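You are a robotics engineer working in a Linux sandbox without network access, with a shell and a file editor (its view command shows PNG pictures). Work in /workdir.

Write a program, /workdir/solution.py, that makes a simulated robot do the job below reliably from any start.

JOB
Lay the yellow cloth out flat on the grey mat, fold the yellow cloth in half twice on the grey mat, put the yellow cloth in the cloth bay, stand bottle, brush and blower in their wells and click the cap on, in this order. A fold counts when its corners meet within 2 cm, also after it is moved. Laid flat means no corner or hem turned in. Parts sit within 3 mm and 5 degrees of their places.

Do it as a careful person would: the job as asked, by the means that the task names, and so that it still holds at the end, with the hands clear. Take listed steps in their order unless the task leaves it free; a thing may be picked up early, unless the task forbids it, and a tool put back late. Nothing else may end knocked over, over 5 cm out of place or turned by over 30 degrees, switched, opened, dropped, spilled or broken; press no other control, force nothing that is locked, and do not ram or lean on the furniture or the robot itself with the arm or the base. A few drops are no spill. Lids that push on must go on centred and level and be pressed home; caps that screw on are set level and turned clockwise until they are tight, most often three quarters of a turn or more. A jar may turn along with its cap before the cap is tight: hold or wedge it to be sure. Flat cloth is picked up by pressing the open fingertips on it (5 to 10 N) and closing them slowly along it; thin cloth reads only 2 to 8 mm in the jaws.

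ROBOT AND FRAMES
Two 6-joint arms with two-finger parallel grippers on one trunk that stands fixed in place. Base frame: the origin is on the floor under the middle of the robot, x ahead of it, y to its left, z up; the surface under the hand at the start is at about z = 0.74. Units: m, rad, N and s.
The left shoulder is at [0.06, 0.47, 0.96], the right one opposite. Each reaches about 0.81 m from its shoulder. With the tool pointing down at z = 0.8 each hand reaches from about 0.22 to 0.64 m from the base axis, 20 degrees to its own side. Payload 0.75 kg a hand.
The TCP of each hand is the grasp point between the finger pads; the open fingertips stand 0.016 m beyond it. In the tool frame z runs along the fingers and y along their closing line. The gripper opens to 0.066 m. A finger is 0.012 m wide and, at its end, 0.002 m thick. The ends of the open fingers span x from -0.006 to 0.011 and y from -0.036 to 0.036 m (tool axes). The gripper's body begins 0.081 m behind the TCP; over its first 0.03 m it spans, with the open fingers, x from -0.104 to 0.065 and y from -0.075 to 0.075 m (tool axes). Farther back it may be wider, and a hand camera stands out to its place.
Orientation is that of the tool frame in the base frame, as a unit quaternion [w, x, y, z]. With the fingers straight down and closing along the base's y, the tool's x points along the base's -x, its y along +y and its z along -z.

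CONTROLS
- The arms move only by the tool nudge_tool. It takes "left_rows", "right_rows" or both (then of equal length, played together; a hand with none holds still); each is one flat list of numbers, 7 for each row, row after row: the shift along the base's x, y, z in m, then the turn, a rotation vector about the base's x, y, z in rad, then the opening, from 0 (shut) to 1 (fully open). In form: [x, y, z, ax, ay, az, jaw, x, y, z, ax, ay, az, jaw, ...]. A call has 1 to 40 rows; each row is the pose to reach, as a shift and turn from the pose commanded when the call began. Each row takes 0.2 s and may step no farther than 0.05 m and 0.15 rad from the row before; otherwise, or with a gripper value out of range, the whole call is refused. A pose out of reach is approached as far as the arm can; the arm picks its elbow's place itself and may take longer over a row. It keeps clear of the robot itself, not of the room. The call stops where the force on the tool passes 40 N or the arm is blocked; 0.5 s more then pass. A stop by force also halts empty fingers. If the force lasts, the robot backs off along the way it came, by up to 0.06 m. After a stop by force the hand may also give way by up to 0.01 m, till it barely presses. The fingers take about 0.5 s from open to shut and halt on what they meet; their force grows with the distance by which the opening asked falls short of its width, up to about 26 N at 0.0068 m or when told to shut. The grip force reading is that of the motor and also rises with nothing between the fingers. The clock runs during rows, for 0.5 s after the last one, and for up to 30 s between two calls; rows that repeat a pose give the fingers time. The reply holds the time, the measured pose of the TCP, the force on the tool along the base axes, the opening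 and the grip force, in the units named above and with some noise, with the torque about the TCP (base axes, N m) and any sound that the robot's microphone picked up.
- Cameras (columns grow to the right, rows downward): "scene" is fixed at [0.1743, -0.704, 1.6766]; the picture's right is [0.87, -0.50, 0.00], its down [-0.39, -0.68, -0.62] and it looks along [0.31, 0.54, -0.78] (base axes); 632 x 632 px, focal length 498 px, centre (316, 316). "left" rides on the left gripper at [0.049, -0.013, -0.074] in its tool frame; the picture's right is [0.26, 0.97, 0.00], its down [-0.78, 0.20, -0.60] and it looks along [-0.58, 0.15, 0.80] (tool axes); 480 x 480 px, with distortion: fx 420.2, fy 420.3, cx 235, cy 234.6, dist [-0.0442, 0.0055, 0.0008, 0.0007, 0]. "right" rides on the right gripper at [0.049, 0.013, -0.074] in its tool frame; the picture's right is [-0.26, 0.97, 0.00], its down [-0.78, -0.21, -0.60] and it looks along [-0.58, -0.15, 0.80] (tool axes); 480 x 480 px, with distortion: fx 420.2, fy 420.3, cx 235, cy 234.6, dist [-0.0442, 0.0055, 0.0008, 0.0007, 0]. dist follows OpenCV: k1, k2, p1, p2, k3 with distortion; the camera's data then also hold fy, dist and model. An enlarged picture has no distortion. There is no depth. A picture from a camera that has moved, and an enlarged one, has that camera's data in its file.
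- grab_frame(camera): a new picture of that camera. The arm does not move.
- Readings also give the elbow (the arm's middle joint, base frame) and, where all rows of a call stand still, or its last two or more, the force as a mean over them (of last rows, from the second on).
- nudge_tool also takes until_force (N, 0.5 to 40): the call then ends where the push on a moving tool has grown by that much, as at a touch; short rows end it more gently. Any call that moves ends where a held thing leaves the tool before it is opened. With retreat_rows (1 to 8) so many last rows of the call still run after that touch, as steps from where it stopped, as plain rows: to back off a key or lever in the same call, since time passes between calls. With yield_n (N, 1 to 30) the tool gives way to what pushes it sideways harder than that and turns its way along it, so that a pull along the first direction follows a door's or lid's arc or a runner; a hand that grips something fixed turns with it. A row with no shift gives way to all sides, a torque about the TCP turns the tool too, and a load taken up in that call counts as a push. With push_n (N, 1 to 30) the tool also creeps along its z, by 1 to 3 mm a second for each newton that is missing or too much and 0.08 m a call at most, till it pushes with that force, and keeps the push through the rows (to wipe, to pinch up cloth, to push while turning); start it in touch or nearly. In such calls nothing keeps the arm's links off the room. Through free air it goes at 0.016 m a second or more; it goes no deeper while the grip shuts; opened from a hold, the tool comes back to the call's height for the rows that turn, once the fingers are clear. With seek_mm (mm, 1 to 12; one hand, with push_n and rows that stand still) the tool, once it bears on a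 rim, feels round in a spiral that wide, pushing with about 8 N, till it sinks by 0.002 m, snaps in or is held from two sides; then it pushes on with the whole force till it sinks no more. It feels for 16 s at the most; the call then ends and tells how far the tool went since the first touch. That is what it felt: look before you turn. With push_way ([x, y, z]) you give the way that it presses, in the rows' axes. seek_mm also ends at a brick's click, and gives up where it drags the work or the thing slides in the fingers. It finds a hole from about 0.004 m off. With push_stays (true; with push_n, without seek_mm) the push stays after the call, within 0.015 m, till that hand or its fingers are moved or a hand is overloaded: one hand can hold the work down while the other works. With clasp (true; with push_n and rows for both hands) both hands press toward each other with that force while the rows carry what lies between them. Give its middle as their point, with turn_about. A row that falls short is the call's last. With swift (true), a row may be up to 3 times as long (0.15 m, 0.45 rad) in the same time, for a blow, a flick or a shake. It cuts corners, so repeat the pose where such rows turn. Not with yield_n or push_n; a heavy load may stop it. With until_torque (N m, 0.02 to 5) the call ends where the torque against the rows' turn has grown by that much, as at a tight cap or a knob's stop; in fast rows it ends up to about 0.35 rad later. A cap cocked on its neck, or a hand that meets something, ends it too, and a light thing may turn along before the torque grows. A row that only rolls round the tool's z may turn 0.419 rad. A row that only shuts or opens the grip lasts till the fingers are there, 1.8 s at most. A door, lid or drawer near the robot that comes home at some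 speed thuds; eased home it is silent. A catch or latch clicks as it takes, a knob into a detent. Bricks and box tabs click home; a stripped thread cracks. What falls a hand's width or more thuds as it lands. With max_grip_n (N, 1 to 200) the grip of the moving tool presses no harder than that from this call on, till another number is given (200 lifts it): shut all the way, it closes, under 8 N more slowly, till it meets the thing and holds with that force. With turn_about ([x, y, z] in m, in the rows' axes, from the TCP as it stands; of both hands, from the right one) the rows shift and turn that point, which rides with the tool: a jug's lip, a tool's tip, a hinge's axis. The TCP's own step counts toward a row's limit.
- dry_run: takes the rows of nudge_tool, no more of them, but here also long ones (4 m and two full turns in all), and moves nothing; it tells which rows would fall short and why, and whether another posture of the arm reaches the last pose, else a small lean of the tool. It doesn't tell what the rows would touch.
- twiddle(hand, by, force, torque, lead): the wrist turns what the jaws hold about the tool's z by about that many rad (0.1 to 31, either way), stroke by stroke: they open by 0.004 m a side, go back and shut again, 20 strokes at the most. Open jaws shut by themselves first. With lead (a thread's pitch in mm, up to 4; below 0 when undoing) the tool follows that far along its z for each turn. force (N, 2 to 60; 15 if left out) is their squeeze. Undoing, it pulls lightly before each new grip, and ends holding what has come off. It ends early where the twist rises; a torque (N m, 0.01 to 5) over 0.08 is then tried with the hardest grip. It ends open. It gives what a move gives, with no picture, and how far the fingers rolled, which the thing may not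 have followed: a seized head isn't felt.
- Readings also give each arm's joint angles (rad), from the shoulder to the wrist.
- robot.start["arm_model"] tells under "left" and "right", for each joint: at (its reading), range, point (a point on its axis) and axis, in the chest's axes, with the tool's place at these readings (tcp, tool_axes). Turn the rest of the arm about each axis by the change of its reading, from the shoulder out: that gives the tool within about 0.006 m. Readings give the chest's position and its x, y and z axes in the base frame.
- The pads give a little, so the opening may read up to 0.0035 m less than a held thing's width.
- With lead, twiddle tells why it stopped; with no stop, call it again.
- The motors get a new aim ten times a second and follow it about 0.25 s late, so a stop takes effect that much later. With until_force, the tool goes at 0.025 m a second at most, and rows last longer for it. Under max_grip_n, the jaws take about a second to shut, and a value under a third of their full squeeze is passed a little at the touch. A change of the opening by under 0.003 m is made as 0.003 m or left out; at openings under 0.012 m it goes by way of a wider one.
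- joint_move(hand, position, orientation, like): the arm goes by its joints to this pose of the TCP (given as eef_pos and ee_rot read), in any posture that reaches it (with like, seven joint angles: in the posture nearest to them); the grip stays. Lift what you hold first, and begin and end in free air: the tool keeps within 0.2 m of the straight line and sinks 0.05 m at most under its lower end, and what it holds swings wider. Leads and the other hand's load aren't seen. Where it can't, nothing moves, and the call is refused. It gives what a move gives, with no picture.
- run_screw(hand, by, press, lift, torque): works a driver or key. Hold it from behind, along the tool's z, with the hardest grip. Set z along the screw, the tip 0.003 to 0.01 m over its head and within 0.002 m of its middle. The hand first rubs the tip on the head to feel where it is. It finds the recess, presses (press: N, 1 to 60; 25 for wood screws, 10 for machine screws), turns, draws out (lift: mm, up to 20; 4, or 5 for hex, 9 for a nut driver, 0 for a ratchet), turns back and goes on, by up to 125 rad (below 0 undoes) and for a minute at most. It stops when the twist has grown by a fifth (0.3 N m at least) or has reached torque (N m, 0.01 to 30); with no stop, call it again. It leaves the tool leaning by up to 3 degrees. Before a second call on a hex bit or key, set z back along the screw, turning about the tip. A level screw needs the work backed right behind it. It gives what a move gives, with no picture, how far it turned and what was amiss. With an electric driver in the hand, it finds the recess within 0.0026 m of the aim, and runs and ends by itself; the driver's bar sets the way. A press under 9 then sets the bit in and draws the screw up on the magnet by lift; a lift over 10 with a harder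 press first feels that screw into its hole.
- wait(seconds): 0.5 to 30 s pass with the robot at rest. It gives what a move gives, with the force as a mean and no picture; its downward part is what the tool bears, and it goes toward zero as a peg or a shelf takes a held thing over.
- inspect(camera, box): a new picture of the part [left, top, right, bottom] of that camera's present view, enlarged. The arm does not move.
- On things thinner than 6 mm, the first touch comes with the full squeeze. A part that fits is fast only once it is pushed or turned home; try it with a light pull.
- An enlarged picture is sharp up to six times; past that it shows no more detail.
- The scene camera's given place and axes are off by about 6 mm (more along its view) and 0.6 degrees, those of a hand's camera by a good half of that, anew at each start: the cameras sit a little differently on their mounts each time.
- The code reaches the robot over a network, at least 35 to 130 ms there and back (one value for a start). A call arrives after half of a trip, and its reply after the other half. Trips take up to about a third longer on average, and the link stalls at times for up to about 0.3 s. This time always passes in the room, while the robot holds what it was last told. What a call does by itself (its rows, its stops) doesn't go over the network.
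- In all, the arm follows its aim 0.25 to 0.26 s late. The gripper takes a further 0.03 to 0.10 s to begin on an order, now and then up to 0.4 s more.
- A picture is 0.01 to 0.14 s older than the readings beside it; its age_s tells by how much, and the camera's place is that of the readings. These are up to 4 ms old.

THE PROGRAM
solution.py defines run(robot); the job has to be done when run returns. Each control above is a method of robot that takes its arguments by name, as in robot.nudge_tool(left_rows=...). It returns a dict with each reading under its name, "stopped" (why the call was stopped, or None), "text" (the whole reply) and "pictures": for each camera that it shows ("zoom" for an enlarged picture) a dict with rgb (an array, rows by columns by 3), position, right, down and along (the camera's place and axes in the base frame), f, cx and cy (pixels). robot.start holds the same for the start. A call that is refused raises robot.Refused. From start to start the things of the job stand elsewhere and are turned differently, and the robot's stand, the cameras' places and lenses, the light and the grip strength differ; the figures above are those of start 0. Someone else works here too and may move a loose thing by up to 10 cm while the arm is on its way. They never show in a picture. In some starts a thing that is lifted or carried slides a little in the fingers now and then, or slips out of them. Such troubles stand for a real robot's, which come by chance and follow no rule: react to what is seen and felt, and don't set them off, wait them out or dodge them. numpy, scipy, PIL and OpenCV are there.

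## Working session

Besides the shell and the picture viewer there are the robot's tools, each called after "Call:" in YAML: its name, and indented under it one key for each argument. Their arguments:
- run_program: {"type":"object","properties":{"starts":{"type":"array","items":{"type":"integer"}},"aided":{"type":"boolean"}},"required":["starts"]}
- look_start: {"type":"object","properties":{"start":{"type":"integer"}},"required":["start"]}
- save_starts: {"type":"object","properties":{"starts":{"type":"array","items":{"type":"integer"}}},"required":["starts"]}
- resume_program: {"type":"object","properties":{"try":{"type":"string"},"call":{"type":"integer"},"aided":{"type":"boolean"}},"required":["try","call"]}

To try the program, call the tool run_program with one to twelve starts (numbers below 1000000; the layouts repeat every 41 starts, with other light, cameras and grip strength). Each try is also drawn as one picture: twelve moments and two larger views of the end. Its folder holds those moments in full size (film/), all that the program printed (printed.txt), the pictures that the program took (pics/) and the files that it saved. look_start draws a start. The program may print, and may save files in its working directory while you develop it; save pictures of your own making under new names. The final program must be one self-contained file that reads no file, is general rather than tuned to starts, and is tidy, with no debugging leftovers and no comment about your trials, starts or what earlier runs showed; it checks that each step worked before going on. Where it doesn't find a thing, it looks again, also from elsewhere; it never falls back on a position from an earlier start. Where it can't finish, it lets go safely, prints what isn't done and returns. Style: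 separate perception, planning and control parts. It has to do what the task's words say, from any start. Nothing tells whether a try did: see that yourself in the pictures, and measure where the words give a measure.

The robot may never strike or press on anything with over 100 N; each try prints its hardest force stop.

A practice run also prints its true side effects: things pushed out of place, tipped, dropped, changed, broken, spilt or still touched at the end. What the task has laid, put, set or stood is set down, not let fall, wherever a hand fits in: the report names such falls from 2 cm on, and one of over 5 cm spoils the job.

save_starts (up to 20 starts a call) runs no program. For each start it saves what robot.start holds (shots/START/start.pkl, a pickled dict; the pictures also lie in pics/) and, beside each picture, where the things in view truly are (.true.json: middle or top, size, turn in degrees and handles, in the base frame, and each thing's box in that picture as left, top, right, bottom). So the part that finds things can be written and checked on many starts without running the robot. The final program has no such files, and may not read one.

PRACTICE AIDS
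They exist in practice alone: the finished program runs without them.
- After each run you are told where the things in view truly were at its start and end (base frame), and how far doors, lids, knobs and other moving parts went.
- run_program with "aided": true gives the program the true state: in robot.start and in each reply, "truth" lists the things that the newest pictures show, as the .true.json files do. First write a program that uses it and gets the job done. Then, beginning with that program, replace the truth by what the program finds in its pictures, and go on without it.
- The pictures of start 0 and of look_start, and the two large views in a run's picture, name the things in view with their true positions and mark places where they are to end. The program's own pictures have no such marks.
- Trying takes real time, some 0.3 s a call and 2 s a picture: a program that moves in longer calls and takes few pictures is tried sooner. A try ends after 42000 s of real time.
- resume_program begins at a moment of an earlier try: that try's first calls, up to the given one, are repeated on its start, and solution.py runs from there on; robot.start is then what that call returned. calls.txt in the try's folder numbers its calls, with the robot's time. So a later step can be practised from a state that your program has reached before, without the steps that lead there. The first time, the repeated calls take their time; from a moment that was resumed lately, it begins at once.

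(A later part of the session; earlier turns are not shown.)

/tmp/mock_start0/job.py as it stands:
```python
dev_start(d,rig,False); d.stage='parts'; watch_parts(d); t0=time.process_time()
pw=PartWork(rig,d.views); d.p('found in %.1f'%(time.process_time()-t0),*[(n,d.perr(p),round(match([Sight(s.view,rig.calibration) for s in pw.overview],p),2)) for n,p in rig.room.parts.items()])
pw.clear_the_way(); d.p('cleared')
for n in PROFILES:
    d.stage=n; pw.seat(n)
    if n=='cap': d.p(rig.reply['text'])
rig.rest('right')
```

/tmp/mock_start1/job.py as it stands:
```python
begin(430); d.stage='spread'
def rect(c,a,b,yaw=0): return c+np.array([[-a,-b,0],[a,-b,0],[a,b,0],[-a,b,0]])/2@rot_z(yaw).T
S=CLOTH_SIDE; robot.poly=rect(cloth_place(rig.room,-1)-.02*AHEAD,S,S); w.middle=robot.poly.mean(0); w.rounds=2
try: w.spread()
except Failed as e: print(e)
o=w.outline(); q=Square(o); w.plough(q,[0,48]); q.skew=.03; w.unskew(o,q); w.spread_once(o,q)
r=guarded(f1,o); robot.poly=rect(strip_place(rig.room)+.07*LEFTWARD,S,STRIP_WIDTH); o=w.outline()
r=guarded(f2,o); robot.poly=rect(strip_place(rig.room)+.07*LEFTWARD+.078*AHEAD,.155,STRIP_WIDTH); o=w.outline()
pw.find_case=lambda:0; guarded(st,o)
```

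```bash
cd /workdir; cat dev/jobs.py; cat queue/all.py; cat dev/runner.py
```

```text
class TimeUp(Exception): pass
def begin(limit=600,parts=False):
    global w,pw
    dev_start(d,rig,False); robot.rig=rig
    if parts: watch_parts(d)
    pw=PartWork(rig,d.views); os.environ.get('MOCK') or pw.clear_the_way(); d.p('cleared')
    w=d.work=ClothWork(rig); watch_cloth(d); d.limit=limit
    w.rounds=30; w.travel=.34; w.fullness=1.25; w.roll=0; w.beyond=-.003; w.wider=-.003; w.high=.014
    o0=w.outline
    def lim(*a,**kw):
        o=w.last=o0(*a,**kw)
        if d.stage=='spread' and d.clock>d.limit: raise TimeUp
        return o
    w.outline=lim
def rel():
    C=d.cloth()[0]; return r3(C-C.mean(0)*[1,1,0]-[0,0,TABLE])
def pairs(sh):
    """far and near corner pairs of a strip, lower one first"""
    K=d.cloth()[0]; order=np.argsort(K@sh.ahead); return [p[np.argsort(K[p,2])] for p in (order[2:],order[:2])]
def f1(o):
    d.stage='f1'; C0=d.cloth()[0]; w.fold_first(Sheet(o)); o=w.outline(distance=.38); sh=Sheet(o); K=d.cloth()[0]; R=np.array([sh.ahead,sh.across,UP]).T
    d.P('f1 roll',w.roll,'top-bottom far/near',*[r3((K[p[1]]-K[p[0]])@R) for p in pairs(sh)],'sheet',r3(sh.sides),r3(sh.ragged),r3(sh.blunt),d.n); return o,max(norm(K[p[0]]-K[p[1]]) for p in pairs(sh))
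def f2(o,truth=True):
    d.stage='f2'; sh=Sheet(o); far,near=pairs(sh); K0=d.cloth()[0]; R=np.array([sh.ahead,sh.across,UP]).T
    def show(what):
        K=d.cloth()[0]; m=K0[far].mean(0)*[1,1,0]+[0,0,TABLE]; d.p(what,'far',r3((K[far]-m)@R),'near',r3((K[near]-m)@R),[rig.opening[h] for h in HANDS])
    def shift(strip,flips):
        [rig.look(h) for h in HANDS]; show('late'); moved=at_height((d.cloth()[0]-K0)[far].mean(0),0)+w.v['back']*sh.ahead; d.events.append(dict(kind='late',n=d.n,corners=strip.corners,moved=moved,C=d.cloth()[0],far=far)); d.p('far end moved',r3(moved))
        return moved if truth else LEVEL
    def let_out(scoops):
        [rig.look(h) for h in HANDS]; d.zoom(rig.tip('left')-.06*AHEAD-.06*LEFTWARD,.17); show('down'); ClothWork.let_out(w,scoops); rig.look('left'); show('out')
    w.far_end_shift=shift; w.let_out=let_out
    w.fold_second(sh); o=w.outline(distance=.3); K=d.cloth()[0]; sh=Sheet(o); d.zoom(o.centre,.13)
    d.P('f2',(w.beyond,w.wider,w.high),{a:r3(b) for a,b in w.v.items()},'max',max(misses(K)),'near-far',r3((K[near].mean(0)-K[far].mean(0))@R),'sheet',r3(sh.sides),r3(sh.ragged),r3(sh.blunt),d.n); return o,max(misses(K))/1000
def st(o):
    d.stage='st'; pw.find_case(); w.stow(Sheet(o)); o=w.outline(['right'],.3,BAY_FLOOR+.004); d.P('st max',max(misses(d.cloth()[0])),r3(rig.room.case.inv()(d.cloth()[0]).mean(0)),'outline',r3(np.abs(rig.room.case.inv()(o.points))[:,:2].max(0))); rig.room.bay_filled=True; return o
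def guarded(f,*a):
    try: return f(*a)
    except Failed as e:
        d.P('FAILED',d.stage,e,[x.name for x in traceback.extract_tb(sys.exc_info()[2])[1:] if 'devrun' not in x.filename][-4:])
        try: w.put_down()
        except Failed as e2: d.P('put down failed',e2); w.release(.6)
def corner_truth(q,place):
    C=d.cloth()[0]; c=C[norm(C-q.rim[place]).argmin()]; return c[2]-TABLE,norm((c-q.rim[place])[:2])
def long_sign(q):
    C=d.cloth()[0]; return 1 if norm(q.corners-C[0]).argmin()%2==0 else -1
def spread2():
    steps,way,natural=[],1,None
    while True:
        o=w.outline(); q=Square(o,-unit(np.mean(w.worn,0)-o.centre) if w.worn and not steps else way*AHEAD) if o.area>.62*CLOTH_SIDE**2 else None
        q=q if q is not None and q.support>.3 else None
        try:
            if q is not None:
                faults=q.faults(.008+.0005*len(steps)); d.p('   true corners',[tuple(r3(np.array(corner_truth(q,p)))) for p in (0,16,32,48)],'long',long_sign(q))
                todo=[c for c in range(4) if .0105<q.lack[16*c]<.05 and c not in steps and not (w.turned and min(norm(q.corners[c]-p) for p in w.worn)<.1)]
                if todo and q.support>.42 and (w.turned or 'draw' in steps or all(p%16==0 for p in faults)) and o.area>.78*CLOTH_SIDE**2:
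                    c=max(todo,key=lambda c:q.lack[16*c]); steps.append(c)
                    try: w.sweep(q,c); continue
                    except Failed as e: d.P('sweep:',e); continue
            if q is None or w.turned or len(steps)>=9 or q.support<.42 or q.lack.max()>(.045 if 'draw' in steps else .07) or any(p%16==0 and q.lack[p]>.014 and p//16 in steps for p in faults) or steps.count('draw')>=3:
                steps,way,natural=[],1,None; w.spread_once(o,q); continue
            natural=q.skew if natural is None else natural
            excess=q.skew+np.clip(.8*natural,-.0175,.0175)
            ends={p:np.sign(q.rim[p][0]-q.pose.p[0]) for p in faults}
            if ('draw' not in steps and q.lack.max()>.006) or any(p%16 for p in faults) or not w.on_mat(q.corners):
                way=-ends[max(faults,key=lambda p:q.lack[p])] if faults and 'draw' in steps else 1
                goals={x:draw_goal(rig.room,q,x,.01+2*q.lack.max()) for x in (1,-1)}
                way=way if way*(goals[way]-q.pose.p)[0]>.012 else -way
                steps.append('draw'); w.draw(o,q,goals[way])
            elif abs(excess)>np.radians(.9) and steps.count('unskew')<2:
                steps.append('unskew'); w.unskew(o,q,excess+np.sign(excess)*np.radians(1.1))
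            else: d.P('steps',steps,'skew %.1f'%(np.degrees(q.skew)*long_sign(q)),'natural %.1f'%(np.degrees(natural)*long_sign(q)),r3(q.lack[::16])); return o
        except Failed as e:
            d.P('spreading:',e); w.put_down()
def parts():
    d.stage='parts'
    for n in PROFILES:
        if d.clock>d.limit+60: break
        try: pw.seat(n)
        except Failed as e: d.P('PART FAILED',n,e); break
S=[0,2,4,5,7,8,10,11,12,13,14,16]; k=S.index(seed) if seed in S else 1
begin(440,True)
w.roll=[0,.004,.007][k%3]
while True:
    d.stage='spread'; t=d.clock
    try: o=spread2(); d.P('FLAT after %d'%(d.clock-t),d.cloth()[1],*true_shape(d.cloth()[0]))
    except TimeUp: o=w.last; d.P('timeup',d.cloth()[1],*true_shape(d.cloth()[0]))
    if o.area<.9*CLOTH_SIDE**2: break
    r=guarded(f1,o)
    if r and r[1]<.04:
        r=guarded(f2,r[0],False)
        if r and r[1]<.045 and guarded(st,r[0]): parts()
        break
    if d.clock>d.limit-120: break
    w.worn=[w.middle]; w.turned=False
import sys; sys.path.insert(0,'/workdir/dev')
from devrun import *
def run(robot):
    seed=seed_of(); name=None
    for f in sorted(glob.glob(f'/workdir/queue/{seed}_*.py')):
        try: os.rename(f,f+'.taken'); name=f; break
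        except OSError: pass
    code=open(name+'.taken').read() if name else open('/workdir/queue/all.py').read()
    open('job.py','w').write(code); print(name,time.strftime('%X'))
    d=Log(robot); rig=Rig(robot); G=dict(globals(),d=d,rig=rig,robot=robot,seed=seed,rng=np.random.default_rng(seed))
    try: exec(compile(open('/workdir/dev/jobs.py').read(),'jobs.py','exec'),G); exec(compile(code,'job.py','exec'),G)
    except Exception as e:
        d.P('ERR',[(f.filename.split("/")[-1],f.lineno) for f in traceback.extract_tb(sys.exc_info()[2])[1:] if 'devrun' not in f.filename],repr(e))
    finally: d.save()
```

```bash
cd /workdir; cat src/a_head.py src/d_cloth.py; cat dev/devrun.py
```

```text
"""Pack the screen cleaning kit: spread and fold the cloth, stow it, stand the parts, click the cap on.

The file has five parts: the known shapes, kinematics, perception, planning, and control with the job itself.
All poses are true poses in a frame whose table top is z = TABLE; the arms' readings are mapped into it by a
calibration that the program makes from its own pictures.
"""
from copy import copy
from itertools import islice, permutations, product, tee

import cv2
import numpy as np
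from scipy import ndimage
from scipy.optimize import least_squares
from scipy.spatial.transform import Rotation

HANDS = ("left", "right")
UP = np.array([0.0, 0.0, 1.0])

# ======================================================================================================
# Known shapes (m)
# ======================================================================================================
TABLE = 0.74
BOARD_TOP = 0.748
BAY_FLOOR = 0.752
CASE_TOP = 0.776
MAT_HALF = 0.2
CLOTH_SIDE = 0.315
STRIP_WIDTH = 0.153  # of the cloth folded once
LEAFLET_HALF, LEAFLET_LEAN, LEAFLET_TOP = 0.21, 0.35, TABLE + 0.27
PLATFORM_FRONT, PLATFORM_TOP = 0.21, 0.835  # the robot's own platform
# In the case's frame the origin is the middle of the cloth bay and x points to the wells.
BOARD_BOX = (-0.176, 0.164, -0.13, 0.13)
CASE_BOX = (-0.102, 0.160, -0.103, 0.103)
BAY_HALF = 0.099
BLOCK_BOX = (0.099, 0.157, -0.1, 0.1)
WELLS = {"bottle": (0.128, 0.062, 0.0168), "brush": (0.128, 0.004, 0.0103), "blower": (0.128, -0.058, 0.0208)}
# The parts are solids of revolution. Rings from the foot up: height, radius, and the colour from there to the next ring.
PROFILES = {
    "bottle": [(0, 0.0148, "white"), (0.0015, 0.016, "white"), (0.03, 0.016, "teal"), (0.0665, 0.016, "white"),
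               (0.073, 0.016, "white"), (0.0792, 0.0128, "white"), (0.0793, 0.0092, "white"), (0.0913, 0.0092, "white"),
               (0.0914, 0.006, "white"), (0.098, 0.006, "white"), (0.1025, 0.003, None)],
    "brush": [(0, 0.0084, "red"), (0.0012, 0.0095, "red"), (0.0474, 0.0095, "steel"), (0.0576, 0.0089, "bristle"),
              (0.0785, 0.0118, "bristle"), (0.084, 0.008, None)],
    "blower": [(0, 0.018, "black"), (0.0025, 0.02, "black"), (0.044, 0.02, "black"), (0.056, 0.017, "black"),
               (0.066, 0.0067, "orange"), (0.076, 0.0043, "orange"), (0.1, 0.002, None)],
    "cap": [(0, 0.012, "teal"), (0.028, 0.012, None)]}
CAP_SEAT = 0.0792  # the height of the cap's rim on the bottle

JAW_SPAN = 0.066
TIP = np.array([0.004, 0.0, 0.016])  # middle of the fingertips in the tool frame
# Outline of the open +y finger as its camera sees it: inner edge, tip, outer edge.
FINGER = np.array([[-0.0211, 0.0379, -0.0455], [-0.0002, 0.0323, 0.0143], [0.0094, 0.0323, 0.0143],
                   [0.0094, 0.0347, 0.0143], [0.0186, 0.0533, -0.0305]])


class Failed(Exception):
    """A step could not be done."""
# ======================================================================================================
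# Perception: the leaflet and the cloth
# ======================================================================================================
def ground_grid(corner, shape, cell, z):
    return at_height(np.asarray(corner) + cell * np.stack(np.indices(shape), -1), z)


def top_view(view, ground, arms):
    """The colours that a picture has at these points, and where it shows them unhidden by the robot."""
    pixels = view.project(ground)
    clear = view.shows(ground, 2) & (sample(robot_mask(view, arms).astype(np.float32), pixels) < 0.01)
    return sample(view.colours(), pixels), clear


def find_leaflet(views, calibration):
    """The frame at the middle of the leaflet's foot, with x into the leaflet; None if it is not seen."""
    cell, corner, shape = 0.005, np.array([-0.05, -0.6]), (120, 240)
    ground = calibration.mat(ground_grid(corner, shape, cell, TABLE))
    white, seen = np.zeros(shape, np.float32), np.zeros(shape, np.float32)
    for view in views:
        colours, clear = top_view(view, ground, calibration.arm)
        table = table_colour(colours[clear])
        if table is not None:
            red, blue, light = (colours - table).transpose(2, 0, 1)
            white += clear & (red > 0.1) & (blue < -0.1) & (blue > -0.6) & (light > 0.05)
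            seen += clear
    white /= np.maximum(seen, 1)
    local = ground_grid(-cell * np.array([20, 52]), (41, 105), cell, 0.0)
    best = (0.25, None)
    for yaw in np.radians(np.arange(-24, 25, 1.0)):
        x, y = (local @ rot_z(yaw))[..., :2].transpose(2, 0, 1)
        pattern = np.where((x > -0.02) & (x < 0.015) & (np.abs(y) < LEAFLET_HALF + 0.03), -1.0, 0.0)
        pattern[(x > 0) & (x < 0.015) & (np.abs(y) < LEAFLET_HALF)] = 1
        scores = cv2.matchTemplate(white, pattern.astype(np.float32), cv2.TM_CCORR) / (pattern > 0).sum()
        if scores.max() > best[0]:
            index = np.array(np.unravel_index(scores.argmax(), scores.shape))
            best = (scores.max(), calibration.mat @ Pose(at_height(corner + cell * (index + [20, 52]), 0.0), rot_z(yaw)))
    return best[1]


class Tip:
    """A point where the cloth's outline turns sharply; `angles` are taken over 12, 30 and 70 mm of the outline."""

    def __init__(self, index, point, out, angles):
        self.index, self.point, self.out, self.angles = index, point, out, angles
        near, middle, far = np.degrees(angles)
        self.square = near < 125 and abs(middle - 90) < 22 and far > 65
        sharp = np.clip((150 - near) / 45, 0.1, 1)
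        self.score = sharp * np.clip((135 - middle) / 35, 0.05, 1) * np.clip((150 - far) / 50, 0.2, 1)


class Outline:
    """The cloth's outline on a level plane: what is yellow in every picture that shows it."""
    CELL, CORNER, SHAPE = 0.002, np.array([0.17, -0.75]), (360, 720)

    def __init__(self, views, calibration, z=TABLE + 0.002):
        ground = ground_grid(self.CORNER, self.SHAPE, self.CELL, z)
        on_table = calibration.mat.inv()(ground)[..., 0] > -MAT_HALF - 0.018
        seen, cloth, vivid = np.zeros(self.SHAPE, bool), on_table, np.zeros(self.SHAPE, bool)
        for view in views:
            colours, clear = top_view(view, ground, calibration.arm)
            red, blue = colours[..., 0], colours[..., 1]
            yellow = (blue < -0.36) & (red > -0.08) & (red < 0.45)
            seen, cloth, vivid = seen | clear, cloth & (yellow | ~clear), vivid | (clear & yellow & (blue < -0.7))
        labels, count = ndimage.label(ndimage.binary_closing(cloth & seen))
        sizes = ndimage.sum(vivid, labels, np.arange(1, count + 1))
        self.found = count > 0 and sizes.max() > 25
        if not self.found:
            return
        self.mask = ndimage.binary_fill_holes(labels == sizes.argmax() + 1)
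        self.area = self.mask.sum() * self.CELL ** 2
        self.centre = ground[self.mask].mean(0)
        contours = cv2.findContours(self.mask.astype(np.uint8), cv2.RETR_EXTERNAL, cv2.CHAIN_APPROX_NONE)[0]
        cells = max(contours, key=len)[:, 0, ::-1]
        rim = ndimage.gaussian_filter1d(cells.astype(float), 0.8, axis=0, mode="wrap")
        lengths = np.r_[0, np.cumsum(norm(np.diff(np.vstack([rim, rim[:1]]), axis=0)))]
        rim = resample(np.vstack([rim, rim[:1]]), np.interp(np.arange(0, lengths[-1], 1.0), lengths, np.arange(len(lengths))))
        self.known = ~ndimage.binary_dilation(~seen, iterations=3)[tuple(np.round(rim).astype(int).T)]
        self.points = at_height(self.CORNER + self.CELL * rim, TABLE)
        self.angles = [self.inner_angles(reach) for reach in (0.012, 0.03, 0.07)]
        self.tips = self.find_tips()

    def inner_angles(self, reach):
        steps = int(round(reach / self.CELL))
        back, on = (unit(np.roll(self.points, s, 0) - self.points) for s in (steps, -steps))
        return np.arctan2(np.cross(on, back)[:, 2], (on * back).sum(1)) % (2 * np.pi), back, on

    def tip_at(self, index):
        _, back, on = self.angles[1]
        return Tip(index, self.points[index], -unit(back[index] + on[index]), [angles[0][index] for angles in self.angles])

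    def find_tips(self):
        near, middle, _ = (angles[0] for angles in self.angles)
        turn = near + 0.5 * middle
        clear = ndimage.minimum_filter1d(self.known, 7, mode="wrap")
        peaks = (turn == ndimage.minimum_filter1d(turn, 17, mode="wrap")) & (near < 2.55) & (middle < 2.6) & clear
        return [self.tip_at(index) for index in np.flatnonzero(peaks)]

    def tip_near(self, point):
        """The best tip near a point, or else the nearest place on the outline."""
        near = [tip for tip in self.tips if norm(tip.point - at_height(point, TABLE)) < 0.04]
        return max(near, key=lambda tip: tip.score) if near else self.tip_at(norm(self.points - point).argmin())

    def gaps(self):
        """The middle of each stretch of the outline that no picture showed, the longest first."""
        labels, count = ndimage.label(~self.known)
        stretches = sorted((self.points[labels == k + 1] for k in range(count)), key=len, reverse=True)
        return [stretch.mean(0) for stretch in stretches if len(stretch) > 4]

    def between(self, a, b):
        """The outline from tip a to tip b, counter-clockwise."""
        return np.roll(self.points, -a.index, 0)[:(b.index - a.index) % len(self.points) + 1]


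class Sheet:
    """Four straight edges fitted to an outline. Corners: near right, far right, far left, near left."""

    def __init__(self, outline):
        points = outline.points[outline.known]
        box = at_height(cv2.boxPoints(cv2.minAreaRect(points[:, :2].astype(np.float32))), TABLE)
        corners = box[np.argsort([bearing(corner - box.mean(0)) for corner in box])]
        for _ in range(3):
            starts, ways = corners, unit(np.roll(corners, -1, 0) - corners)
            offsets = np.einsum("nkj,kj->nk", points[:, None] - starts, np.cross(ways, UP))
            owner, lines = np.abs(offsets).argmin(1), []
            for k in range(4):
                side = points[owner == k] if (owner == k).sum() > 5 else np.roll(corners, -k, 0)[:2]
                vx, vy, x, y = cv2.fitLine((side[:, :2] * 1000).astype(np.float32), cv2.DIST_HUBER, 1.5, 0.01, 0.001)[:, 0]
                lines.append(np.cross([x / 1000, y / 1000, 1], [vx, vy, 0]))
            meetings = np.cross(np.roll(lines, 1, 0), lines)
            if np.abs(meetings[:, 2]).min() > 0.5:
                corners = at_height(meetings[:, :2] / meetings[:, 2:], TABLE)
        self.corners, self.centre = corners, corners.mean(0)
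        self.sides = norm(np.roll(corners, -1, 0) - corners)  # right, far, left, near
        self.across = unit(corners[2] + corners[3] - corners[0] - corners[1])
        self.ahead = np.cross(self.across, UP)
        self.ragged = np.abs(offsets).min(1).max()  # the outline's largest departure from the edges
        self.blunt = np.array([norm(points - corner).min() for corner in corners])  # what each corner lacks

    def size_error(self, deep, wide):
        return np.abs(self.sides - [deep, wide, deep, wide]).max()


class Square:
    """What the whole cloth would cover, laid along as much of the outline as it can be; it may be a little skew.

    Corners: near right, far right, far left, near left. The rim has 16 places from each corner on."""

    def __init__(self, outline, trusted=np.zeros(3)):
        """The edge that faces the direction `trusted` is preferred."""
        points, middles = outline.points[outline.known] - outline.centre, np.arange(-0.08, 0.08, 0.001)

        def two_edges(angle):
            along = points @ heading(angle) - middles[:, None]
            beyond = np.abs(along) - CLOTH_SIDE / 2 + 0.002
            scores = (np.exp(-(beyond / 0.005) ** 2) * (1 + 0.3 * np.sign(along) * (heading(angle) @ trusted))
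                      - np.clip(beyond / 0.008 - 1, 0, 1)).sum(1)
            return scores.max(), angle, middles[scores.argmax()]
        yaw = max(np.radians(np.arange(-45, 45, 1.5)), key=lambda angle: two_edges(angle)[0] + two_edges(angle + np.pi / 2)[0])
        scores, angles, offsets = np.transpose([max(two_edges(yaw + quarter + more) for more in np.radians(np.arange(-5, 5.1, 0.25)))
                                                for quarter in (0, np.pi / 2)])
        self.support = scores.sum() * outline.CELL / (4 * CLOTH_SIDE)  # the share of its rim that the outline follows
        signs = np.array([[-1, -1], [1, -1], [1, 1], [-1, 1]])
        self.corners = outline.centre + at_height((offsets + CLOTH_SIDE / 2 * signs) @ np.linalg.inv([heading(a)[:2] for a in angles]).T, 0)
        self.corners[:, 2] = TABLE
        self.pose = Pose(self.corners.mean(0), rot_z(angles.mean() - np.pi / 4))
        self.skew = angles[1] - angles[0] - np.pi / 2  # above zero, the near right and far left corners are too far apart
        self.rim = np.linspace(self.corners, np.roll(self.corners, -1, 0), 16, endpoint=False).transpose(1, 0, 2).reshape(-1, 3)
        self.lack = norm(self.rim[:, None] - outline.points).min(1)  # how far each place on the rim is from the cloth

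    def faults(self, allowed):
        """The corners, and the worst place of each edge between them, where cloth is lacking."""
        edges = [first + 3 + self.lack[first + 3:first + 14].argmax() for first in (0, 16, 32, 48)]
        return ([place for place in (0, 16, 32, 48) if self.lack[place] > allowed + 0.001]
                + [place for place in edges if self.lack[place] > allowed and 3 < place % 16 < 13])

    def outward(self, place):
        corner = 16 * (place // 16)
        return unit((self.rim[place] if place == corner else self.rim[corner + 8]) - self.pose.p)
"""logging harness around src"""
import sys,time,traceback; sys.path.insert(0,'/workdir/dev')
from exp import *
import lib
class Log:
    def __init__(s,robot):
        s.robot=robot; s.truth={}; s.L=[]; s.t0=time.time(); s.f=open('log.txt','w'); s.g=open('trace.txt','w'); s.clock=0; s.n=0; s.stage='start'; s.rig=None; s.events=[]
        s.note(robot.start)
        for n in ('nudge_tool','wait','grab_frame','inspect'):
            def wrapf(f):
                def g(**k):
                    r=f(**k); s.n+=1; s.note(r); s.trace(k,r); return r
                return g
            setattr(robot,n,wrapf(getattr(robot,n)))
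        look=Rig.look
        def look2(rig,cam,box=None):
            v=look(rig,cam,box); s.L.append(dict(v=v,stage=s.stage,n=s.n,clock=s.clock,truth=dict(s.truth))); return v
        Rig.look=look2
    def note(s,r):
        s.clock=r.get('clock',s.clock)
        for t in r.get('truth') or []: s.truth[t['name']]=t
        if r.get('stopped'): s.p('STOP',r['stopped'])
        for k in r:
            if 'sound' in k or 'hear' in k: s.p('SOUND',k,r[k])
        if any(x in r.get('text','') for x in ('click','thud','sound','heard')): s.p('TEXT',[l for l in r['text'].split('\n') if any(x in l for x in ('click','thud','sound','heard'))],[k for k in r if not k.startswith(('left','right'))])
    def trace(s,k,r):
        if 'left_wrist_force' in r: print(s.n,'%.1f'%s.clock,{a:(len(b)//7 if a.endswith('rows') else b) for a,b in k.items()},*[(h[0],r3(r[h+'_eef_pos']),[round(x) for x in r[h+'_wrist_force']],r[h+'_opening']) for h in HANDS],r.get('stopped') or '',file=s.g,flush=True)
    def p(s,*a): print('[%d %.0f]'%(s.n,s.clock),' '.join(map(str,a)).replace('np.float64','').replace('np.True_','True').replace('np.False_','False'),file=s.f,flush=True)
    def P(s,*a): s.p(*a); print('[%.0f]'%s.clock,*a)
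    def mine(s,p): return s.rig.calibration.case(np.array(p)-np.r_[s.bay,0])
    def cloth(s):
        t=s.truth['yellow cloth']; return s.mine(t['own_corners']),t['lies_open']
    def wrap(s,cls,name,after=None,before=None):
        f=getattr(cls,name)
        def g(self,*a,**k):
            if before: before(self,*a,**k)
            try: r=f(self,*a,**k)
            except Exception as e: s.p(name,'raised',repr(e)); raise
            if after: after(self,r,*a,**k)
            return r
        setattr(cls,name,g)
    def zoom(s,c,r=.3):
        v=s.scene; px=v.project(c); h=min(r*v.focal[0]/norm(c-v.pose.p),315); px=np.clip(px,h,631-h)
        return s.rig.look('scene',[px[0]-h,px[1]-h,px[0]+h,px[1]+h])
    def save(s):
        out=[]
        for e in s.L:
            d=e['v'].__dict__.copy(); d['pose']=(d['pose'].p,d['pose'].r); d['read']=(d['read'].p,d['read'].r); d['rgb']=cv2.imencode('.png',d['rgb'])[1].tobytes()
            out.append({**{k:v for k,v in e.items() if k!='v'},'view':d})
        cal=s.rig.calibration; lf=s.rig.room.leaflet
        pickle.dump(dict(L=out,cal=(cal.rough,cal.errors,cal.covariance),bay=getattr(s,'bay',None),events=s.events,leaflet=(lf.p,lf.r)),open('dev.pkl','wb'))
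        print('real',round(time.time()-s.t0))
def load_dev(run):
    D=pickle.load(open(f'/workdir/runs/{run}/dev.pkl','rb'))
    cal=Calibration(D['cal'][0][:3],D['cal'][0][3:]); cal.adopt(D['cal'][1]); cal.covariance=D['cal'][2]; D['cal']=cal
    for e in D['L']:
        v=View.__new__(View); v.__dict__.update(e['view']); v.pose=Pose(*v.pose); v.read=Pose(*v.read); v.rgb=cv2.imdecode(np.frombuffer(v.rgb,np.uint8),1); e['v']=v
    D['mine']=lambda p: cal.case(np.array(p)-np.r_[D['bay'],0])
    return D
def dev_start(d,rig,parts=True):
    d.rig=rig; d.bay=np.array(d.truth['cloth bay']['top'][:2]); d.views=views=survey(rig); cal=rig.calibration
    d.scene=[v for v in views if v.camera=='scene'][0]; lf=rig.room.leaflet
    d.p('doubt',[round(cal.doubt(h,cal.mat([0,.1*-SIDE[h],.78]))*1000,1) for h in HANDS],len(views),len(cal.sightings),'leaflet',r3(cal.mat.inv()(lf.p)),round(np.degrees(bearing(lf.r[:,0]))))
    if parts: true_parts(d)
def true_shape(C):
    """side lengths, skew in degrees, heights"""
    K=C[np.argsort([bearing(c-C.mean(0)) for c in C])]; D=norm((K[:2]-K[2:])[:,:2])
    return 'sides',r3(norm((K-np.roll(K,-1,0))[:,:2])),'skew %.1f'%np.degrees((D[0]-D[1])/CLOTH_SIDE/2**.5),'z',r3(K[:,2]-TABLE),'at',r3(C.mean(0)[:2])
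def watch_cloth(d):
    def state(): C,o=d.cloth(); return r3(C),o
    def held(w): 
        C=d.cloth()[0]; return {h[0]:(int(norm(C-w.rig.tip(h)).argmin()),r3(norm(C-w.rig.tip(h)).min()),r3(w.rig.tip(h)),w.rig.opening[h]) for h in w.held}
    d.held=held
    def after_outline(w,o,*a,**k):
        C,op=d.cloth(); d.events.append(dict(kind='outline',stage=d.stage,n=d.n,points=o.points,known=o.known,centre=o.centre,area=o.area,C=C,open=op,tips=[(t.index,t.point,t.out,t.angles) for t in o.tips]))
        if d.stage=='spread' and o.area>.7*CLOTH_SIDE**2: d.p('outline area %.2f'%(o.area/CLOTH_SIDE**2),'open',op,*true_shape(C))
        else: d.p('outline area %.2f'%(o.area/CLOTH_SIDE**2),state(),[(round(t.score,2),int(norm(C-t.point).argmin()),r3(norm((C-t.point)[:,:2]).min())) for t in o.tips if t.score>.2])
        if d.stage!='spread':
            sh=Sheet(o); d.p('   sheet',r3(sh.sides),'ragged',r3(sh.ragged),'blunt',r3(sh.blunt))
    d.wrap(ClothWork,'outline',after_outline)
    d.wrap(Square,'faults',lambda q,r,a:d.p('   square support %.2f skew %.1f'%(q.support,np.degrees(q.skew)),'corners',r3(q.lack[::16]),'faults',{int(k):r3(q.lack[k]) for k in r}))
    d.wrap(ClothWork,'pinch',lambda w,r,*a,**k:d.p('pinched',held(w),state()),lambda w,holds,jaws,*a,**k:d.p('pinch',{h[0]:(r3(x.tip),round(x.facing,2),round(norm(x.lean),2),jaws[h]) for h,x in holds.items()}))
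    d.wrap(ClothWork,'carry',lambda w,r,*a,**k:d.p('carried',held(w),state()))
    d.wrap(ClothWork,'stretch',lambda w,r,*a,**k:d.p('stretched',r3(r),held(w)))
    d.wrap(ClothWork,'release',lambda w,r,*a,**k:d.p('released',state()))
    def laid(w,r,*a,**k): d.p('ACT spread_once',{a:round(float(b),3) for a,b in getattr(w,'v',{}).items()},'fullness',w.fullness,'travel',w.travel); w.v={}
    d.wrap(ClothWork,'spread_once',laid)
    d.wrap(ClothWork,'draw',lambda w,r,o,q,m:d.p('ACT draw',r3((m-q.pose.p)[:2])))
    d.wrap(ClothWork,'unskew',lambda w,r,o,q,s:d.p('ACT unskew %.1f'%np.degrees(s)))
    d.wrap(ClothWork,'slip_out',lambda w,r,h,s:(w.rig.look(h),d.p('slipped out',h,state())))
    d.wrap(ClothWork,'sweep',lambda w,r,q,c:d.p('ACT sweep',int(c),state()))
    d.wrap(ClothWork,'stroke',None,lambda w,S:d.p('stroke',{h[0]:(r3(a.tip[:2]),r3(b.tip[:2]),round(norm(a.lean),2)) for h,(a,b) in S.items()}))
    d.wrap(ClothWork,'pinch_edge',lambda w,r,*a,**k:d.p('pinched',held(w),state()),lambda w,*a:d.p('pinch edge',state()))
    d.wrap(ClothWork,'scoop',lambda w,r,h,s,k:(d.p('scooped',h,r3(w.rig.tip(h)),w.rig.opening[h],state()),w.rig.look(h)))
    def hang(rig,r,*a,**k):
        if d.work.held: d.p('hang',held(d.work),state()); d.zoom(np.mean([rig.tip(h) for h in d.work.held],0)-.1*UP,.27)
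    d.wrap(Rig,'wait',hang)
def misses(C):
    D=norm(C[:,None]-C[None]); return r3(D[np.triu_indices(4,1)])

def dev_resume(d,rig,run):
    """take the calibration of an earlier try"""
    d.rig=rig
    if isinstance(run,int): cal=load_cal(run); d.bay=cal.bay; pic=pickle.load(open(f'/workdir/dev/cal_{run}.pkl','rb'))[4]; lf=None
    else: D=load_dev(run); cal=D['cal']; d.bay=D['bay']; lf=Pose(*D['leaflet']); pic=pickle.load(open(f'/workdir/shots/{int(run.split("start")[1])}/start.pkl','rb'))['pictures']['scene']
    rig.calibration=cal; rig.room=Room(cal); d.scene=rig.view('scene',pic)
    for h in HANDS:
        if d.robot.start[h+'_grasp_force']>5: rig.jaw[h]=0.
    if lf is not None: rig.room.leaflet,rig.room.leaflet_half=lf,LEAFLET_HALF+.02
    rig.look('scene'); true_parts(d)
def watch_parts(d):
    def true(n):
        t=d.truth.get(FULL[n]); 
        return (d.mine(t['centre']),round(t['tilt'],1)) if t else (np.zeros(3),None)
    def err(part): c,tilt=true(part.name); return 'err',(np.round((part.middle-c)*1e4)/10).tolist(),'tilt',tilt,'seen',round(np.degrees(np.arccos(np.clip(part.axis[2],-1,1))),1)
    d.perr=err
    def case_err(w):
        t=d.truth['cloth bay']; c=d.mine(t['top']); return r3((w.room.case.p-c)[:2]),r3((c-w.calibration.case.p)[:2])
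    d.wrap(PartWork,'examine',lambda w,r,n:d.p('examined',n,r3(w.calibration.case.inv()(r.middle)[:2]),*err(r)))
    d.wrap(PartWork,'search',lambda w,r,n:d.P('searched',n,*err(r)))
    d.wrap(PartWork,'pick',lambda w,r,g:d.p('picked',g.part.name,'pitch',g.pitch,'opening',w.rig.opening['right'],w.rig.reply['right_grasp_force'],'held',r3(w.held.p)))
    d.wrap(PartWork,'look_in_hand',lambda w,r,p,lifted=True:d.p('in hand' if lifted else 'gripped','case',case_err(w),(np.round(w.held.p*1e4)/10).tolist(),*err(Part(p.name,w.rig.tool('right')@w.held))))
    d.wrap(PartWork,'let_go',lambda w,r,g:d.p('let go',g.part.name,r3(w.calibration.case.inv()(w.room.parts[g.part.name].pose.p))))
    d.wrap(PartWork,'sits',lambda w,r,n,*a:d.P('sits',n,r,'true',(np.round((true(n)[0]-seat_of(w.room,n).middle)*1e4)/10).tolist(),true(n)[1]))
    d.wrap(PartWork,'find_case',lambda w,r:d.p('case',case_err(w)))
    d.wrap(PartWork,'press_cap'); d.wrap(PartWork,'sink'); d.wrap(PartWork,'set_aside')
```

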